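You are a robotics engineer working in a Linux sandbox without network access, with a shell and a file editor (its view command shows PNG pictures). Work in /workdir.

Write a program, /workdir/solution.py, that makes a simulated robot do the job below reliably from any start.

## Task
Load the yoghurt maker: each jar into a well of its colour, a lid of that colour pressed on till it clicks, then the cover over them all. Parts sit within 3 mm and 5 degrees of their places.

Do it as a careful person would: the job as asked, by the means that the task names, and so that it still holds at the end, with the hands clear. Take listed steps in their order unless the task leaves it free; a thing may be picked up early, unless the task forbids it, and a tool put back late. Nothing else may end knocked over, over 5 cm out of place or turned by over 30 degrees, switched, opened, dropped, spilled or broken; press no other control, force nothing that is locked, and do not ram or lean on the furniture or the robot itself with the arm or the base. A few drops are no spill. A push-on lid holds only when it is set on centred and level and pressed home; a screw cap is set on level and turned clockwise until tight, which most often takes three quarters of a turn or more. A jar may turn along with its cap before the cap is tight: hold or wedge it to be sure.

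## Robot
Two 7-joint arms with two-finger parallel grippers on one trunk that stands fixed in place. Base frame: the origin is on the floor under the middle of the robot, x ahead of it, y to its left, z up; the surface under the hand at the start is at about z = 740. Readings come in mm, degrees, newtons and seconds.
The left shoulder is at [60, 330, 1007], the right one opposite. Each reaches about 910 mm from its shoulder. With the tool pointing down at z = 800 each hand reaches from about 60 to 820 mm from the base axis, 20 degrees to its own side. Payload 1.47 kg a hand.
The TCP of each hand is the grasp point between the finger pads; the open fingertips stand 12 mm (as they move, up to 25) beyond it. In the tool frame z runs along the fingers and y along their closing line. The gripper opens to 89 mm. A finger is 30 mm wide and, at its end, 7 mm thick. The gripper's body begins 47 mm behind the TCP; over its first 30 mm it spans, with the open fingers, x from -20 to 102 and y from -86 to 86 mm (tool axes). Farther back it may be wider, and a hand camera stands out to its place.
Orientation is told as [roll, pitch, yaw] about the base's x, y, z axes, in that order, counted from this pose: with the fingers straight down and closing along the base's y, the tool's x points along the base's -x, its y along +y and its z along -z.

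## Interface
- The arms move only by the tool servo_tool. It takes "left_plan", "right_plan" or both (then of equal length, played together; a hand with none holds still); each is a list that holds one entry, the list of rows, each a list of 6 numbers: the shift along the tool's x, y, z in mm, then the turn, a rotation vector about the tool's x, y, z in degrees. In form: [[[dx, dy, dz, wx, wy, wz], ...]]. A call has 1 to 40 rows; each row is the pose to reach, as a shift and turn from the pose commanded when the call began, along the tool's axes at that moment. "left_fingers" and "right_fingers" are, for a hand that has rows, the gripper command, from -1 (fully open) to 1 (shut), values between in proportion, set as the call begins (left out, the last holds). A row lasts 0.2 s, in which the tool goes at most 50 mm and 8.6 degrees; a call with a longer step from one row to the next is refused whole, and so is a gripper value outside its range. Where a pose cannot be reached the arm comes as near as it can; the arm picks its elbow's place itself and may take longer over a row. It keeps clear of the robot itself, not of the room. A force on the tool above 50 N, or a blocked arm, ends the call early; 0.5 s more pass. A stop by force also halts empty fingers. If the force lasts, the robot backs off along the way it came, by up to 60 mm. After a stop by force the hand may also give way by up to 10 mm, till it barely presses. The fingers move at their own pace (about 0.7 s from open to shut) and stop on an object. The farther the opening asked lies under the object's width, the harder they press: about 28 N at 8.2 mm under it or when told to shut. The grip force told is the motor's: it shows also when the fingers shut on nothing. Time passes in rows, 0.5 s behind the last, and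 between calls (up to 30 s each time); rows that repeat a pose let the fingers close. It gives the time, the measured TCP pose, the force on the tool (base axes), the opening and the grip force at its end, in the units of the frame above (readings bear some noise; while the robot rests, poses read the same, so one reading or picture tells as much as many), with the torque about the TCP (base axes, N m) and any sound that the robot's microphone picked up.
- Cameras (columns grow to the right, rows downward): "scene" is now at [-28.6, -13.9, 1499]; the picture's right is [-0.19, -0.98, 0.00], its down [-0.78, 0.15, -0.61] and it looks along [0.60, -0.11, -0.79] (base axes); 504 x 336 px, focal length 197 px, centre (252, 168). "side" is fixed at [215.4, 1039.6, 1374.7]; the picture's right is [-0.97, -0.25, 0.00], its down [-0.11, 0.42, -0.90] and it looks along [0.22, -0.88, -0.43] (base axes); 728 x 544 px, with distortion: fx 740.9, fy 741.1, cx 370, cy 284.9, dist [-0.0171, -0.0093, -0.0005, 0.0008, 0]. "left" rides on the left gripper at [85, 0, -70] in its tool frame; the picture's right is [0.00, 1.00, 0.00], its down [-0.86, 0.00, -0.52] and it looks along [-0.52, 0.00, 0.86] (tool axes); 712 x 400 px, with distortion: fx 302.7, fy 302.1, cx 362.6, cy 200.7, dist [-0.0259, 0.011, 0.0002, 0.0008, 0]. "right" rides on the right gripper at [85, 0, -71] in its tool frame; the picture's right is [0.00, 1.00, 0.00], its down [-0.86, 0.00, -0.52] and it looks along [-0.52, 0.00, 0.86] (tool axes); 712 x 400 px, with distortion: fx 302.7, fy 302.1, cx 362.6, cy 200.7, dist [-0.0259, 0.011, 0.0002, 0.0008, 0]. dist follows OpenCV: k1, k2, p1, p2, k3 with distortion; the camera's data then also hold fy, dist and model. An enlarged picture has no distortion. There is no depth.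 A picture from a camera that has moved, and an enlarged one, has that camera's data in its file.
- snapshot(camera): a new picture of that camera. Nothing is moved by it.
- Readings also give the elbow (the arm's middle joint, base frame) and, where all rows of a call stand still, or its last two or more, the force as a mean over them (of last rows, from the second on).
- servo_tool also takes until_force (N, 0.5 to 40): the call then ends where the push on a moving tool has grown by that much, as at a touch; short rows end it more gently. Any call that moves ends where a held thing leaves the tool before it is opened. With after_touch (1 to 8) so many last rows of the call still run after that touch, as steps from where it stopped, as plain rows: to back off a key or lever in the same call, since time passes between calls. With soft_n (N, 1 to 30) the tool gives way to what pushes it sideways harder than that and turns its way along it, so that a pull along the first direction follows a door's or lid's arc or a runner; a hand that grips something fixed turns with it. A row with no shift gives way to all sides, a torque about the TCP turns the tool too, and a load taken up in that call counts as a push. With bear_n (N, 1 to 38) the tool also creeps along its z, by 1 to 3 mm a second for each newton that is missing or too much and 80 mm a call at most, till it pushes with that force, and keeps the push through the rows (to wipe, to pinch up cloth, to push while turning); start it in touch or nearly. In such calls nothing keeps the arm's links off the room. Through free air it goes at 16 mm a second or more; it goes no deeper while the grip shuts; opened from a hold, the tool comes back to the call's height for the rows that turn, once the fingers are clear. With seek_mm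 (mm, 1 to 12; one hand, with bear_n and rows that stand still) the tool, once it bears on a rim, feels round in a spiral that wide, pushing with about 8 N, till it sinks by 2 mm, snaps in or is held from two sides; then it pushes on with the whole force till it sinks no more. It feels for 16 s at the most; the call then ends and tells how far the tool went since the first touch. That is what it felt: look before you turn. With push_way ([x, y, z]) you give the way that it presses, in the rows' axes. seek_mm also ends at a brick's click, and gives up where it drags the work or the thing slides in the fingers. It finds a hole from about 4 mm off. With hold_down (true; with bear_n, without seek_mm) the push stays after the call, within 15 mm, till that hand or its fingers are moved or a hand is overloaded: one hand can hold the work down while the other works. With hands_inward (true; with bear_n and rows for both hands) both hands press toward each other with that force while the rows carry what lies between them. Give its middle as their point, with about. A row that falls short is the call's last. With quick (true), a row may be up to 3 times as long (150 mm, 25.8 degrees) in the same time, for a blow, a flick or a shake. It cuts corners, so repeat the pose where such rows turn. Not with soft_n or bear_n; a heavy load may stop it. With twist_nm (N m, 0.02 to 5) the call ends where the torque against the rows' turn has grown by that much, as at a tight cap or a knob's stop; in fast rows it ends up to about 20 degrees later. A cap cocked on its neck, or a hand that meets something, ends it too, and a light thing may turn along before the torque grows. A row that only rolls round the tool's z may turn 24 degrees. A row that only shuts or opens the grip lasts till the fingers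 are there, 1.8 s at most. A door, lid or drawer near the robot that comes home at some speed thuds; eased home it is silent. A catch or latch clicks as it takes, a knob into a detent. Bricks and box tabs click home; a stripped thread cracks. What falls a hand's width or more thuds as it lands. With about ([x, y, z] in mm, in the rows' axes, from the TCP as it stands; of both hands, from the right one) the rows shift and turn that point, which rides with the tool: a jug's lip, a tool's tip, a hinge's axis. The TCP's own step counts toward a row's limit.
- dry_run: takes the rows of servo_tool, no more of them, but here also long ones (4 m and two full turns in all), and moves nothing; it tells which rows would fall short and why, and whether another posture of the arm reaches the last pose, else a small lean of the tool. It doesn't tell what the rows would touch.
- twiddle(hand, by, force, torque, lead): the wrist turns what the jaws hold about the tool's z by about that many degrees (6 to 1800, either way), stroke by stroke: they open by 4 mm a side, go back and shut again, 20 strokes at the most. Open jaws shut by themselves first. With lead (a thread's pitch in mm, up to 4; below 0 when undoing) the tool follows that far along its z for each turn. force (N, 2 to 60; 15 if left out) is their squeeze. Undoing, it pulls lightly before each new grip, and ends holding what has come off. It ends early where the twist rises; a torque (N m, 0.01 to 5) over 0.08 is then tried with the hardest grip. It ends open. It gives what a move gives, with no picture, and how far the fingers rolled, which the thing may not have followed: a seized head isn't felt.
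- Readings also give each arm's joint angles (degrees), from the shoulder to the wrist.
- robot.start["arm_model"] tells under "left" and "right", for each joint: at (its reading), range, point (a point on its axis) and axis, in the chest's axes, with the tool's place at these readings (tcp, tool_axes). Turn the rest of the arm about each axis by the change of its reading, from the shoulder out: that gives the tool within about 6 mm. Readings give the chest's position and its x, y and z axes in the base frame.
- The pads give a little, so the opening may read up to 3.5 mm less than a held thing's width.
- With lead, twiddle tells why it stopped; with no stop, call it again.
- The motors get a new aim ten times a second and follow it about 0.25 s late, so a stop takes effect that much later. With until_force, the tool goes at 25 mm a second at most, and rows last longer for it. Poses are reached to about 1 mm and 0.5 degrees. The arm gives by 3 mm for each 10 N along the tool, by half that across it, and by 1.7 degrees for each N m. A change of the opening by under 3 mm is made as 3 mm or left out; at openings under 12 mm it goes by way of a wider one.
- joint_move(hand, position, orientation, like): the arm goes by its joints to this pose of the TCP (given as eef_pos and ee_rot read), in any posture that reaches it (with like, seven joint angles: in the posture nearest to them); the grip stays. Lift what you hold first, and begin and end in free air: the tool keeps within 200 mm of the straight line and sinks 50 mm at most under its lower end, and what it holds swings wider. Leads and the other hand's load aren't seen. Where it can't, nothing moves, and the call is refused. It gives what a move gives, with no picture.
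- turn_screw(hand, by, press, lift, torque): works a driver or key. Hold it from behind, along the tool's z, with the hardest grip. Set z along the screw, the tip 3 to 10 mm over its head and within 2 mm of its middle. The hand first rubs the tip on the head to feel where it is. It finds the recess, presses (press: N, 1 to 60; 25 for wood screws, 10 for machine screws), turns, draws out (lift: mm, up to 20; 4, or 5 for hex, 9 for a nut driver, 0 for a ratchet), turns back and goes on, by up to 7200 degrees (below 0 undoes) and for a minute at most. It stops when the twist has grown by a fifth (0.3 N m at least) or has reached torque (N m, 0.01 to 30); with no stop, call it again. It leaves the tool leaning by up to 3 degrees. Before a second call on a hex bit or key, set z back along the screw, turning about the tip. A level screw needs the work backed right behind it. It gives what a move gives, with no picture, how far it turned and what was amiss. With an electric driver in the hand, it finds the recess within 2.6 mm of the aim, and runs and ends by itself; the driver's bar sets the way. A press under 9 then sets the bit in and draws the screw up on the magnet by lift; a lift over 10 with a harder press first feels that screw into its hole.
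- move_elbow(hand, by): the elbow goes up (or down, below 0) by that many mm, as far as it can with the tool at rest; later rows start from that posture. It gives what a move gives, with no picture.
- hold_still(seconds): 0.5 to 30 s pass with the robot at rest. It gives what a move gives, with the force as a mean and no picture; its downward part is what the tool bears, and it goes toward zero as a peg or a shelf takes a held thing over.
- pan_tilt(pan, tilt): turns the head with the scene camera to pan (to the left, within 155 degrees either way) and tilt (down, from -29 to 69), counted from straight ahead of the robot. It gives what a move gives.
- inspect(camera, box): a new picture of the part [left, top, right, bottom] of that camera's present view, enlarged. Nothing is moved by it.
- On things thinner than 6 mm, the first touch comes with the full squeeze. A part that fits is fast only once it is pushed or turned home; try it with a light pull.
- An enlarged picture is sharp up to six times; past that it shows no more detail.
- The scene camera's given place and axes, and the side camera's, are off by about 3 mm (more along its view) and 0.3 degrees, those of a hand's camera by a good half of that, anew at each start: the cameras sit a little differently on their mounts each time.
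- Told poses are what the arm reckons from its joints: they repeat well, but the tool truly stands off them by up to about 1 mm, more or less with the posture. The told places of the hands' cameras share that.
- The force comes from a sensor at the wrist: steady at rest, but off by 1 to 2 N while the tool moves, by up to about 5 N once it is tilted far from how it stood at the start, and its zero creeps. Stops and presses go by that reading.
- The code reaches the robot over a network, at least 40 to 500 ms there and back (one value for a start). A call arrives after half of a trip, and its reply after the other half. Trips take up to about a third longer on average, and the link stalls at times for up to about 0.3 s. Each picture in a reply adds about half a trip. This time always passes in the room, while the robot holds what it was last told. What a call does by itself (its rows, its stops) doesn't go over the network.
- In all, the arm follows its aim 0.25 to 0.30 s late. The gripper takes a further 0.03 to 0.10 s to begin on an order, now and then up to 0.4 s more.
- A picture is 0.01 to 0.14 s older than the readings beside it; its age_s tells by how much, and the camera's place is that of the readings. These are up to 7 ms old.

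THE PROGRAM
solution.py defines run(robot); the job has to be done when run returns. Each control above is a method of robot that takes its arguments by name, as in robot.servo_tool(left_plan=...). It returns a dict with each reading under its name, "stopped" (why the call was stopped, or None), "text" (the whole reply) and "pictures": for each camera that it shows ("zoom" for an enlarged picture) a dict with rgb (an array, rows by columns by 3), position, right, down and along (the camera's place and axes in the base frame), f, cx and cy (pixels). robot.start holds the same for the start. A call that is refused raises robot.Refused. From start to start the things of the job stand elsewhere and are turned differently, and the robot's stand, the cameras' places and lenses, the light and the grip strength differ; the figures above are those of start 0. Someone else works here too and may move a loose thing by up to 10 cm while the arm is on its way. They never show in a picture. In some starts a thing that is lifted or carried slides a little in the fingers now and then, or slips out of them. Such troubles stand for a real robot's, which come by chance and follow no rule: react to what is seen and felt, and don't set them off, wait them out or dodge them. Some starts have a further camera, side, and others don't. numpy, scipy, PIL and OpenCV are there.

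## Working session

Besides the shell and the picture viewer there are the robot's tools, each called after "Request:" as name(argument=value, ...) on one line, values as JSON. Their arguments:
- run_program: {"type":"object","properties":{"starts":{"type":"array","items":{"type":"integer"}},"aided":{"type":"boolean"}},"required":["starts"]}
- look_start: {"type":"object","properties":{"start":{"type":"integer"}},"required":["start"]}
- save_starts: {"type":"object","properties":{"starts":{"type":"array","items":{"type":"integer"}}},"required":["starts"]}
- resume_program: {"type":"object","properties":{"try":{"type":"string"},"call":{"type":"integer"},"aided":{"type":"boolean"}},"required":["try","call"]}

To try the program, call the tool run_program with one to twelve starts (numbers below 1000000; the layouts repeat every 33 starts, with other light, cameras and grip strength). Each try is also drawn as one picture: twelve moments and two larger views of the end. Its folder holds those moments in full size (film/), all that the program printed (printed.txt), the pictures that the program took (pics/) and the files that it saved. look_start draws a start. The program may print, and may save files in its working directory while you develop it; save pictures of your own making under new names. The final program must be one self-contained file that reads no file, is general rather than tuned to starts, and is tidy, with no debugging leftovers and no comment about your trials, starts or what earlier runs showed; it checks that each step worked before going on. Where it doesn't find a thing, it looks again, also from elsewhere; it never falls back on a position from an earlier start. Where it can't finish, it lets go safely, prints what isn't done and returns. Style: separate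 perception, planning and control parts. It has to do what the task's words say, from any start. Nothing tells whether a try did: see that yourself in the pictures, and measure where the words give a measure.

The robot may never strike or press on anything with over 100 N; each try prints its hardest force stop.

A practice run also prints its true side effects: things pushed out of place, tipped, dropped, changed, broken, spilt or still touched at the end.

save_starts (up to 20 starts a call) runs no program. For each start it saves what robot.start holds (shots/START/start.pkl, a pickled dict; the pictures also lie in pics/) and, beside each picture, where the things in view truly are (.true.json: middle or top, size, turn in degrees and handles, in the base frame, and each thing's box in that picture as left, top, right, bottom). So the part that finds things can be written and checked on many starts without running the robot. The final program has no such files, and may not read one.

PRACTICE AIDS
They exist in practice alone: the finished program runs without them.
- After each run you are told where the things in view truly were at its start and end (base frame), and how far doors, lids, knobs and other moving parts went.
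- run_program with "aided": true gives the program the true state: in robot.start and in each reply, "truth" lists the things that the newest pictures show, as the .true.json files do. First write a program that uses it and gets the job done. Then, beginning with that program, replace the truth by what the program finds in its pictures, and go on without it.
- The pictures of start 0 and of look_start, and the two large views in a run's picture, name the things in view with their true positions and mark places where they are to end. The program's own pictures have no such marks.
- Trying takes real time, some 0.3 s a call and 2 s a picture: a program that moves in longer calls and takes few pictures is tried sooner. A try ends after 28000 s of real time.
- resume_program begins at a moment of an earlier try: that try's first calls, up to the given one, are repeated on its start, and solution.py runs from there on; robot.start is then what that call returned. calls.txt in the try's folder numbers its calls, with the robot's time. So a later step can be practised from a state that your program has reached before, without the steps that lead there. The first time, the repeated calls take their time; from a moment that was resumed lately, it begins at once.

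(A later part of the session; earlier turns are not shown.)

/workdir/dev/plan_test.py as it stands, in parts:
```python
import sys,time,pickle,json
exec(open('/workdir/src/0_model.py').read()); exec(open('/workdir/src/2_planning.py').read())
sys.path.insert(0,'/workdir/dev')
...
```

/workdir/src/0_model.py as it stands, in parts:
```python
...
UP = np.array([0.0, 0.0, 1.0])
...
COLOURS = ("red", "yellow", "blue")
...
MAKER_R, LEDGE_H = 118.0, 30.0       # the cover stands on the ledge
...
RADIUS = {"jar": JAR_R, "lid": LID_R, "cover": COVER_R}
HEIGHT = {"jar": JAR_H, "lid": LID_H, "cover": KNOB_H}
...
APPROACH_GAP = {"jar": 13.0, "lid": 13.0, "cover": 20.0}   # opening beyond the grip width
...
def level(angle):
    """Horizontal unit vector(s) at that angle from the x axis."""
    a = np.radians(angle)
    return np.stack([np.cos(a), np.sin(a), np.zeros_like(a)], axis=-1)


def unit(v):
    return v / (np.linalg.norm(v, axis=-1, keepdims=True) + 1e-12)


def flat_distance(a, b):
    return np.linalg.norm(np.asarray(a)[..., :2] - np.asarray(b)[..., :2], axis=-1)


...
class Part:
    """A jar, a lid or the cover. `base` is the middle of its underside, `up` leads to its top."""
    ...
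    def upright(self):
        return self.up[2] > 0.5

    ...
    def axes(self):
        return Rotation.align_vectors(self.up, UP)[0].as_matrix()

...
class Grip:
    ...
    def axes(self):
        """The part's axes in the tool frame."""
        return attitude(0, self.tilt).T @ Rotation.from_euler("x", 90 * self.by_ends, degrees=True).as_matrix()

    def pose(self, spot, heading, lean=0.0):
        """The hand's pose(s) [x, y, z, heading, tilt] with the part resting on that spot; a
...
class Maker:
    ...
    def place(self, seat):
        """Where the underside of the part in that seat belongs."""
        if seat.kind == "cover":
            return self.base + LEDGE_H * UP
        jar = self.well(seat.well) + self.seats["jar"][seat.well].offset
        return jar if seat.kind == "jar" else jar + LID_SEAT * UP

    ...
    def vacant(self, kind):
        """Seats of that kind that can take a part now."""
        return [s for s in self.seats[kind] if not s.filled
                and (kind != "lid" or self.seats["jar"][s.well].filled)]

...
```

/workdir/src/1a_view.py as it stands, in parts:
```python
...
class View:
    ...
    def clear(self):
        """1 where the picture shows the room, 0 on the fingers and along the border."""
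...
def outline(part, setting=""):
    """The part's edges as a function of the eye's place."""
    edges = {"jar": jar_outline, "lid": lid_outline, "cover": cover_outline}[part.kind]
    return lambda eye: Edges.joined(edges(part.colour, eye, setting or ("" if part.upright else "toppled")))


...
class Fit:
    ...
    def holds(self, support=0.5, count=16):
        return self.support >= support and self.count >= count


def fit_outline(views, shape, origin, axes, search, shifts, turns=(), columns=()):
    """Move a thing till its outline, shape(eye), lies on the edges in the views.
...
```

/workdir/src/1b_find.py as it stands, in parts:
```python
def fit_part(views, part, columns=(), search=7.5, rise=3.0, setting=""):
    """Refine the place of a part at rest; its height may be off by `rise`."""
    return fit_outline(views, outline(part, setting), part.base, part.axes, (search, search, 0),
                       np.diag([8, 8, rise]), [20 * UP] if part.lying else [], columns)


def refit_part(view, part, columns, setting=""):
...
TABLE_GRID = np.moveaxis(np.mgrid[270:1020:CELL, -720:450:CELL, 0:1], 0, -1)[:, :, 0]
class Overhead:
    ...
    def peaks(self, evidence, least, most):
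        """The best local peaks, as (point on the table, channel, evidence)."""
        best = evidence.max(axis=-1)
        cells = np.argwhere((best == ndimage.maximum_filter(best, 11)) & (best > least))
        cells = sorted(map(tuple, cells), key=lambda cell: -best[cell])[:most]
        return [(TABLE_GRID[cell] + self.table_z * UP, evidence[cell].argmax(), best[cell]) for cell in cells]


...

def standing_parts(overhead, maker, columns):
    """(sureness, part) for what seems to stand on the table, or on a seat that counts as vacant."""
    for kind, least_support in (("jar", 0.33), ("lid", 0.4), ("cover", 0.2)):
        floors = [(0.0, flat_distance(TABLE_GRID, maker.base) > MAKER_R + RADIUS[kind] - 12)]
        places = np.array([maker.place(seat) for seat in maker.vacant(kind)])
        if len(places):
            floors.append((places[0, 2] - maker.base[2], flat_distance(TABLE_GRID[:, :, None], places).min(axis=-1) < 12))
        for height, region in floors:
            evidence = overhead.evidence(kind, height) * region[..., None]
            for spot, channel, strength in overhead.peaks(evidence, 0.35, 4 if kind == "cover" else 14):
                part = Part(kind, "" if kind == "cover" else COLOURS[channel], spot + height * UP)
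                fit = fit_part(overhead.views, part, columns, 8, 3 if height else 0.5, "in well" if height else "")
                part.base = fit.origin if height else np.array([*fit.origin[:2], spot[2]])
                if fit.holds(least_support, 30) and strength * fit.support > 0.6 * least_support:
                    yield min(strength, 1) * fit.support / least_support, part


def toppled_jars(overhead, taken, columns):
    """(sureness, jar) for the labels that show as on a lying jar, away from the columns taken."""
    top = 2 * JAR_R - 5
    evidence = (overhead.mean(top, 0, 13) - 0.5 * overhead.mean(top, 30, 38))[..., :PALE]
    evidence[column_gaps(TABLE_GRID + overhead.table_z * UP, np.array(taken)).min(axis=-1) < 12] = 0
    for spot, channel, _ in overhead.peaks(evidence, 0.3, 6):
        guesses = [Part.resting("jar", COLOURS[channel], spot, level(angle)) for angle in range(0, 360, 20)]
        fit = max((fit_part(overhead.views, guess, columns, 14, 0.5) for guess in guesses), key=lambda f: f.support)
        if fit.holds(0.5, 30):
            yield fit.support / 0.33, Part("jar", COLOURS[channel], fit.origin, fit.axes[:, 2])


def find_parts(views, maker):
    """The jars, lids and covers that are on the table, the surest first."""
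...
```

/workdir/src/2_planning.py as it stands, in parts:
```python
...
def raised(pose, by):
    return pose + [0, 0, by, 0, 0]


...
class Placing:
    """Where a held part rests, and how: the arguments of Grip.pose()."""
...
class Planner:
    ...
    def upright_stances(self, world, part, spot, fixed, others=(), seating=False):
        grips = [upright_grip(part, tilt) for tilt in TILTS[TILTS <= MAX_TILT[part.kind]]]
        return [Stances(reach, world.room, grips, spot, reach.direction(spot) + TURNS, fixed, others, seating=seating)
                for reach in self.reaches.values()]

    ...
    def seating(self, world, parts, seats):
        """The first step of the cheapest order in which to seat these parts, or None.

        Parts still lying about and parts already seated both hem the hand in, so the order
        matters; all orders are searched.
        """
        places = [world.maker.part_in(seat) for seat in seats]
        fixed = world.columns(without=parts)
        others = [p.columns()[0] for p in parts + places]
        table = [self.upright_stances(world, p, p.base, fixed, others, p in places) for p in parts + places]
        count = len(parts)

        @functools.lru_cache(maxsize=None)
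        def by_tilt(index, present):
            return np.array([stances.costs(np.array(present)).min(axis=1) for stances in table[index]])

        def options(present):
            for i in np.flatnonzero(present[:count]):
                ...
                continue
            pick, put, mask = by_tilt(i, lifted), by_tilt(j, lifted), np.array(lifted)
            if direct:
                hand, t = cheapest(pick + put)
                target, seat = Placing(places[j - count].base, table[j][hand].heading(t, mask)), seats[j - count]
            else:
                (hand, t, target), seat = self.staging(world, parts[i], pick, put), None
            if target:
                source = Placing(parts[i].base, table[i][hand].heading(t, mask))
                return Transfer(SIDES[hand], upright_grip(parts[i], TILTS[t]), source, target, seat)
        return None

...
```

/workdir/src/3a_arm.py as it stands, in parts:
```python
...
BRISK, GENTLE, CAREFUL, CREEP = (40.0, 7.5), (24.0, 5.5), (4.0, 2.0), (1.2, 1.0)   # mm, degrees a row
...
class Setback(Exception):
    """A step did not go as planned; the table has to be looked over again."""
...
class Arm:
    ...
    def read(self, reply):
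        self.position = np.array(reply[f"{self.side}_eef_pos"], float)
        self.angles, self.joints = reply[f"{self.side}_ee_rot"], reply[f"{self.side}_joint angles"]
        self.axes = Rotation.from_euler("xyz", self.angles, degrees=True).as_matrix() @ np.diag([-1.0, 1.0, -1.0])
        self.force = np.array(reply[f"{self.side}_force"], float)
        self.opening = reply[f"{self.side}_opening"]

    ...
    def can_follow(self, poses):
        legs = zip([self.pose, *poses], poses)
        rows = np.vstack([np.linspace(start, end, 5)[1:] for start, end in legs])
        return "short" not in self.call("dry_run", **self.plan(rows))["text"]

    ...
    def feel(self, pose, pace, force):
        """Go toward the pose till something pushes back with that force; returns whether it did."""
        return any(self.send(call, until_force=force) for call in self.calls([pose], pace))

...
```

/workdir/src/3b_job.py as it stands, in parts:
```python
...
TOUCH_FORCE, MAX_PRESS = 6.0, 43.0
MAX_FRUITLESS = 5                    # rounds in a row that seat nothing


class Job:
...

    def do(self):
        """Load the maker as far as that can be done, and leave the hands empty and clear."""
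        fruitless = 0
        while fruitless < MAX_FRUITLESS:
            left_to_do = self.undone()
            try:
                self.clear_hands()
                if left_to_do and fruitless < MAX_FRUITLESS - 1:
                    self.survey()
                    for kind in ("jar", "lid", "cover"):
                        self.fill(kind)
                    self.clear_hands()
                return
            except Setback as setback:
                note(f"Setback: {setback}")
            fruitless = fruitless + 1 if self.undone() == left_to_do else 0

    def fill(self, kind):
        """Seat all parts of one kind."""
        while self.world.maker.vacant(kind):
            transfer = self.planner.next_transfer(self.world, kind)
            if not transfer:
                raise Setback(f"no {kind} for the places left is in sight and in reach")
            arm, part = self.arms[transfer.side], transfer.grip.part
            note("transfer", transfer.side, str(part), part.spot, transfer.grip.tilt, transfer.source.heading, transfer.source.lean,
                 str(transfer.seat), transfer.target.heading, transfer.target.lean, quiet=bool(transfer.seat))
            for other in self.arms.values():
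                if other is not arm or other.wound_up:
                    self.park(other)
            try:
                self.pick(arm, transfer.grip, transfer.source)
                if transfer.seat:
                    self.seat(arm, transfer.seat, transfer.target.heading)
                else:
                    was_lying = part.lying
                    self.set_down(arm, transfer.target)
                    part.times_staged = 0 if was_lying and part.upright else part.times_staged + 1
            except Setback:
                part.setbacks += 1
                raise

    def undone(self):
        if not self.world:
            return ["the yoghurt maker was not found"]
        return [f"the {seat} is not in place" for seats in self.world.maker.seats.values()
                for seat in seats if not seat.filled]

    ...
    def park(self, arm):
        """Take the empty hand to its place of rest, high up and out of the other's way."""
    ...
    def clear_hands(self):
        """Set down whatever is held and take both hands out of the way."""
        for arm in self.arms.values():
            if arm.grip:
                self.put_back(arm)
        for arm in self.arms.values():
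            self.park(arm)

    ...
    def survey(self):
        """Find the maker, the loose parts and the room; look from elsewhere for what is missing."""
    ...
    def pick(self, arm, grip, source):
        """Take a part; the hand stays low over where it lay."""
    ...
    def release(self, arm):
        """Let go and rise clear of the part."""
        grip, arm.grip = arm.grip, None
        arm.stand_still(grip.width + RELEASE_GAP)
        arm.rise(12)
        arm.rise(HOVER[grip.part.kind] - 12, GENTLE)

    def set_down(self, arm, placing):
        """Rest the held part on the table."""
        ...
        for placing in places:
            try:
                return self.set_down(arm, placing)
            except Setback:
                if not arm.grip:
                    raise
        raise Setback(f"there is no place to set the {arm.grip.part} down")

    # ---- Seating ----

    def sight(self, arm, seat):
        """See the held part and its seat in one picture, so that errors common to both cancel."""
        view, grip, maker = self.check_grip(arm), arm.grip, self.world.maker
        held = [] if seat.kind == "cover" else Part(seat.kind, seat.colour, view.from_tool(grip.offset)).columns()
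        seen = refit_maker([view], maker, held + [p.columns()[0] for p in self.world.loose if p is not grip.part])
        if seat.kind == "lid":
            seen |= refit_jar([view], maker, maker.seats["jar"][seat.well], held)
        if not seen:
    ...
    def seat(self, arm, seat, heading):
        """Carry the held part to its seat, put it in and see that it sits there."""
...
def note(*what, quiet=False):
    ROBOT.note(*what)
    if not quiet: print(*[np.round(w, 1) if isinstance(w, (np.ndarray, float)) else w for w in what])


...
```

View /workdir/runs/019_start38/film.png

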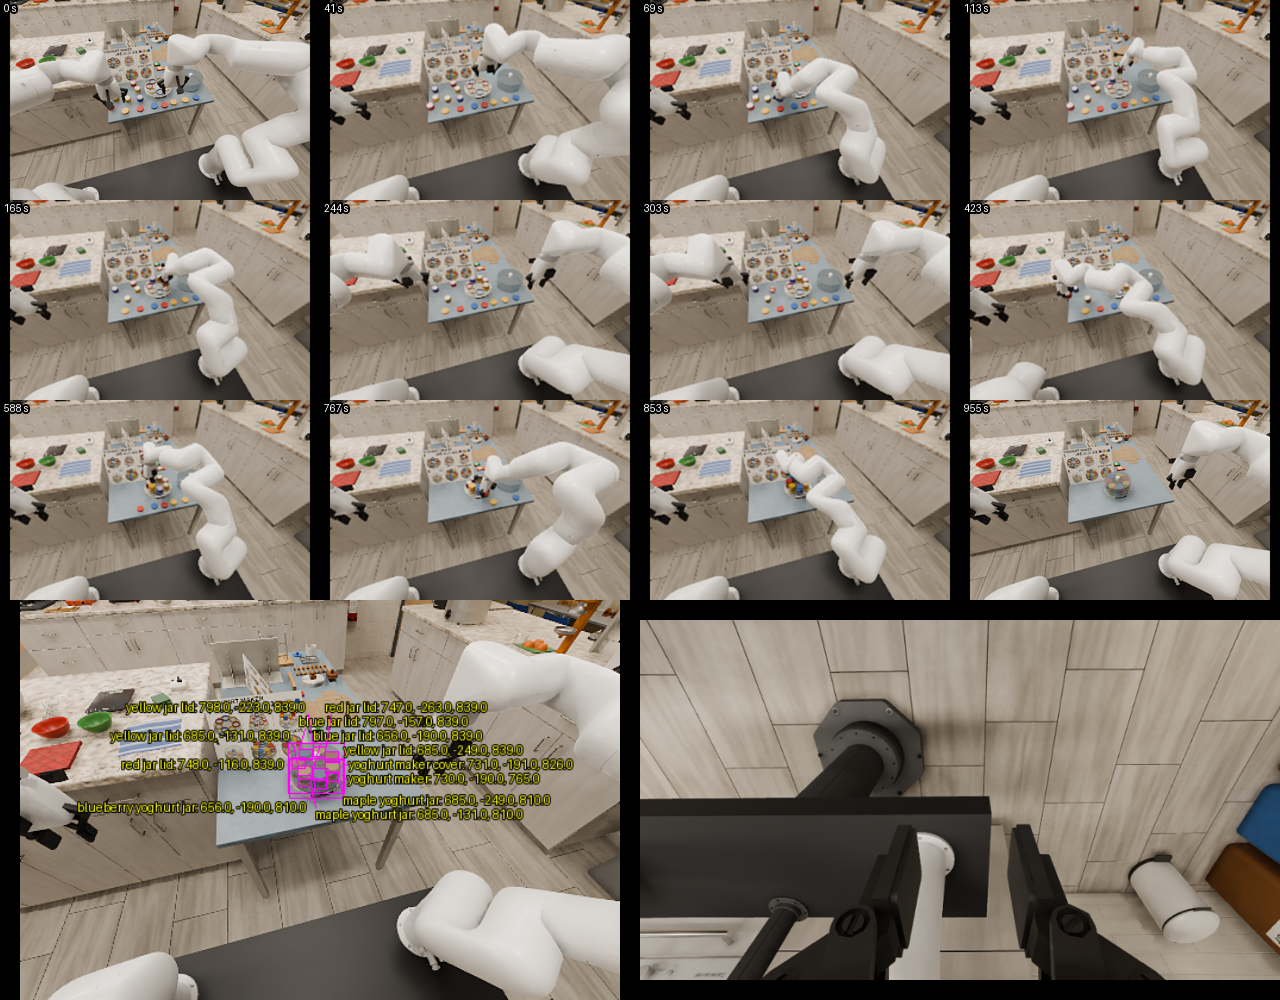

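```bash
cd /workdir && python3 - <<'EOF'
def sub(f, a, b):
    s=open(f).read(); assert s.count(a)==1, (f, a, s.count(a)); open(f,'w').write(s.replace(a,b))
P='src/2_planning.py'; M='src/0_model.py'; J='src/3b_job.py'; A='src/3a_arm.py'; F='src/1b_find.py'
s=open(J).read(); a=s.index('    def do(self):'); b=s.index('    def undone(self):')
s=s[:a]+'''    def do(self):
        """Load the maker as far as that can be done, and leave the hands empty and clear."""
        fruitless = 0
        while self.undone() and fruitless < MAX_FRUITLESS:
            left_to_do = self.undone()
            try:
                self.clear_hands()
                self.survey()
                if fruitless == MAX_FRUITLESS - 2:       # a jar is not to be had: close the others
                    self.fill("lid")
                for kind in ("jar", "lid", "cover"):
                    self.fill(kind)
            except Setback as setback:
                note(f"Setback: {setback}")
            fruitless = fruitless + 1 if self.undone() == left_to_do else 0
        self.withdraw()

    def fill(self, kind):
        """Seat all parts of one kind."""
        while self.world.maker.vacant(kind):
            transfer = self.next_transfer(kind)
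            arm, part = self.arms[transfer.side], transfer.grip.part
            note("transfer", transfer.side, str(part), part.spot, transfer.grip.tilt, transfer.source.heading, transfer.source.lean or 45 * transfer.grip.by_ends,
                 str(transfer.seat), transfer.target.heading, transfer.target.lean, quiet=bool(transfer.seat))
            try:
                self.pick(arm, transfer.grip, transfer.source)
                if transfer.seat:
                    self.seat(arm, transfer.seat, transfer.target.heading)
                else:
                    was_lying = part.lying
                    self.set_down(arm, transfer.target)
                    part.times_staged = 0 if was_lying and part.upright else part.times_staged + 1
            except Setback:
                part.setbacks += 1
                raise

    def next_transfer(self, kind):
        """The planner's best transfer that the arm can make; the other hand is parked for it."""
        for _ in range(MAX_REHEARSALS):
            transfer = self.planner.next_transfer(self.world, kind)
            if not transfer:
                for arm in self.arms.values():
                    arm.reach.barred.clear()
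                break
            for arm in self.arms.values():
                if arm.side != transfer.side or arm.wound_up:
                    self.park(arm)
            if self.rehearse(transfer):
                return transfer
        raise Setback(f"no {kind} for the places left is in sight and in reach")

    def rehearse(self, transfer):
        """Whether the arm gets through the whole transfer; an end that it misses is ruled out."""
        arm, grip = self.arms[transfer.side], transfer.grip
        opening, way = grip.width + APPROACH_GAP[grip.part.kind], [arm.pose]
        for placing, held in ((transfer.source, None), (transfer.target, grip)):
            routes = self.planner.routes(self.world, arm.side, way[-1], placing.pose(grip), opening, held)
            way = next((way + route for route in routes if arm.can_follow(way[1:] + route)), None)
            if not way:
                note("barred", arm.side, str(grip.part), bool(held), placing.pose(grip))
                arm.reach.barred.append(placing.pose(grip))
                return False
        return True

    def withdraw(self):
        """Empty both hands and take them out of the way, whatever has gone before."""
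        for arm in self.arms.values():
            for step in (self.put_back, self.lower_and_let_go):
                if arm.grip:
                    with contextlib.suppress(Setback):
                        step(arm)
            for _ in range(3):
                with contextlib.suppress(Setback):
                    self.park(arm)

'''+s[b:]
open(J,'w').write(s)
sub(J, '''    # ---- Seating ----
''', '''    def lower_and_let_go(self, arm):
        """The last resort: rest the held part on whatever is under it."""
        arm.feel(raised(arm.pose, self.world.table_z - arm.pose[2]), CAREFUL, TOUCH_FORCE)
        self.release(arm)

    # ---- Seating ----
''')
sub(J, '''MAX_FRUITLESS = 5                    # rounds in a row that seat nothing
''', '''MAX_FRUITLESS = 7                    # rounds in a row that seat nothing
MAX_REHEARSALS = 12                  # plans tried for one transfer
''')
# leaning strays
sub(F, '''    """Refine the place of a part at rest; its height may be off by `rise`."""
    return fit_outline(views, outline(part, setting), part.base, part.axes, (search, search, 0),
                       np.diag([8, 8, rise]), [20 * UP] if part.lying else [], columns)
''', '''    """Refine the place of a part at rest; its height may be off by `rise`."""
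    turns = [20 * UP] if part.lying else [(8, 0, 0), (0, 8, 0)] if part.up[2] < 1 - 1e-6 else []
    return fit_outline(views, outline(part, setting), part.base, part.axes, (search, search, 0),
                       np.diag([8, 8, rise]), turns, columns)
''')
s=open(F).read(); a=s.index('def standing_parts('); b=s.index('def toppled_jars(')
s=s[:a]+'''def fit_stray(views, part, columns):
    """Refine the place of a part on a seat, where it may also have caught on the rim and lean."""
    best = upright = fit_part(views, part, columns, 8, 3, "in well")
    for angle in range(0, 360, 90) if part.kind != "cover" else ():
        up = unit(UP + 0.2 * level(angle))
        guess = Part(part.kind, part.colour, part.base + 4 * UP + 0.8 * HEIGHT[part.kind] * (UP - up), up)
        fit = fit_part(views, guess, columns, 6, 4, "in well")
        if fit.support > max(best.support, upright.support + 0.15):
            best = fit
    return best


def standing_parts(overhead, maker, columns):
    """(sureness, part) for what seems to stand on the table, or on a seat that counts as vacant."""
    for kind, least_support in (("jar", 0.33), ("lid", 0.4), ("cover", 0.2)):
        floors = [(0.0, flat_distance(TABLE_GRID, maker.base) > MAKER_R + RADIUS[kind] - 12)]
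        places = np.array([maker.place(seat) for seat in maker.vacant(kind)])
        if len(places):
            floors.append((places[0, 2] - maker.base[2], flat_distance(TABLE_GRID[:, :, None], places).min(axis=-1) < 18))
        for height, region in floors:
            evidence = overhead.evidence(kind, height) * region[..., None]
            for spot, channel, strength in overhead.peaks(evidence, 0.35, 4 if kind == "cover" else 14):
                part = Part(kind, "" if kind == "cover" else COLOURS[channel], spot + height * UP)
                fit = fit_stray(overhead.views, part, columns) if height else fit_part(overhead.views, part, columns, 8, 0.5)
                part.base, part.up = fit.origin if height else np.array([*fit.origin[:2], spot[2]]), fit.axes[:, 2]
                if fit.holds(least_support, 30) and strength * fit.support > 0.6 * least_support:
                    yield min(strength, 1) * fit.support / least_support, part


'''+s[b:]
open(F,'w').write(s)
sub(P, 'self.upright_stances(world, p, p.base, fixed, others, p in places)', 'self.upright_stances(world, p, p.spot, fixed, others, p in places)')
sub(P, 'source = Placing(parts[i].base, ', 'source = Placing(parts[i].spot, ')
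EOF
sh dev/build.sh; cat dev/t2.py; cat >> dev/t20.py <<'EOF'
print([(str(p),p.base,p.up,round(p.sureness,2)) for p in find_parts(V,m) if p.kind=='jar'])
EOF
python3 dev/t20.py | tail -1
```

```text
1814 solution.py
"""survey test: t2.py run[:from-to] ..."""
exec(open('/workdir/dev/ds.py').read())
def match(p,T):
    for i,t in enumerate(T):
        if kind_of(t)==(p.kind,p.colour) and flat_distance(t['centre'],p.centre)<7: return i
for arg in sys.argv[1:]:
    run,_,rng=arg.partition(':'); t0=time.time(); a,b=map(int,(rng or '0-0').split('-')); A=load(run,only=lambda n:a<=n<=b)
    first=[v for v in A[2:13] if v.opening>88]
    m=find_maker(first); V=first
    if rng:
        a,b=map(int,rng.split('-')); V=[v for v in A if a<=num(v)<=b and v.opening>88]
        known=next(filter(None,(tmaker(v,m) for v in V))); m=find_maker(V,known)
    if V[0].truth:
        T=[]
        for v in V:
            for t in v.truth:
                if all(np.linalg.norm(np.subtract(t['centre'],u['centre']))>4 or t['name']!=u['name'] for u in T): T.append(t)
    else: T=truth0(run)
    t1=time.time(); P=find_parts(V,m); t2=time.time()
    M=[t for t in T if kind_of(t)[0]=='maker'][0]
    print(arg,len(V),'maker',m.base-[*M['centre'][:2],740],''.join(c[0] for c in m.colours),'t',round(t2-t1,1))
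    good=[(p,match(p,T)) for p in P if match(p,T) is not None]
    for k in('jar','lid','cover'):
        g=np.array([(p.sureness,*(p.centre-T[i]['centre'])[:2]) for p,i in good if p.kind==k])
        if len(g): print('   ',k,len(g),'least',g[:,0].min().round(2),'err',abs(g[:,1:]).max(0),end=' |')
    print()
    for p,i in good:
        if p.lying: print('    lying',p,p.centre,round(bearing(p.up)),p.sureness,T[i])
    bad=[(str(p),p.lying,round(float(p.sureness),2),p.spot[:2].round().tolist()) for p in P if match(p,T) is None]
    if bad: print('    FALSE',bad)
    miss=[(t['name'],t['centre']) for i,t in enumerate(T) if i not in [i for _,i in good] and t is not M and (flat_distance(t['centre'],M['centre'])>100)]
    if miss: print('    MISSED',miss)
[688.97 -64.55 774.5 ] 0.3181076672104405 195Traceback (most recent call last):
  File "/workdir/dev/t20.py", line 16, in <module>
    up=leaning(az,12); p=Part('jar',COLOURS[ch],spot+(38+6+50)*UP-50*up,up)
       ^^^^^^^
NameError: name 'leaning' is not defined. Did you mean: 'bearing'?
```

```bash
cd /workdir; ls; ls dev src runs; wc -l src/*
```

```text
__pycache__
dev
pics
runs
shots
solution.py
src
start0
dev:
a.txt
b.txt
ba0.pkl
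base.py
build.sh
cal.json
cal.py
cam.py
ds.py
exp_dry.py
exp_noise.py
exp_survey.py
fcal.pkl
g1.py
g2.py
g3.py
g4.py
g5.py
g6.py
g7.py
gstat.pkl
gstat.py
held.pkl
held.py
jt.py
jt2.py
l3.txt
l38.txt
l39.txt
l4.txt
l40.txt
l45.txt
l46.txt
l47.txt
l49.txt
l50.txt
l51.txt
l53.txt
l54.txt
l55.txt
l63.txt
l65.txt
lg.py
m_a.jpg
m_b.jpg
m_c.jpg
m_s.jpg
mkset.py
mont.py
moves.py
ov.py
plan_test.py
rec.py
right_test.py
slide.py
slip.py
solution_v2_dev.py
src_v1
src_v2
survey.py
survey.txt
survey2.py
t.jpg
t.png
t1.py
t10.py
t11.py
t12.py
t13.py
t14.py
t15.py
t16.py
t17.py
t18.py
t19.py
t2.jpg
t2.py
t20.py
t21.py
t3.py
t4.py
t5.py
t6.py
t7.py
t8.py
t9.py
t_a.png
table.pkl
v1.py
v2.py
v3.py

runs:
003_start5
004_start0
005_start0
006_start0
007_start0
008_start13
008_start2
009_start104
009_start106
009_start111
009_start112
009_start116
009_start119
009_start120
009_start129
009_start131
009_start99
010_start99
011_start99
012_start99
013_start1
013_start2
013_start3
013_start4
014_start1
015_start1
015_start99
016_start3
016_start46
016_start65
017_start4
017_start40
017_start45
017_start50
017_start51
017_start53
017_start54
017_start63
018_start50
019_start38
019_start39
019_start41
019_start42
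019_start43
019_start44
019_start47
019_start48
019_start49
019_start52
019_start53
019_start55

src:
0_model.py
1a_view.py
1b_find.py
1c_room.py
2_planning.py
3a_arm.py
3b_job.py
  296 src/0_model.py
  344 src/1a_view.py
  215 src/1b_find.py
   52 src/1c_room.py
  366 src/2_planning.py
  161 src/3a_arm.py
  357 src/3b_job.py
 1791 total
```

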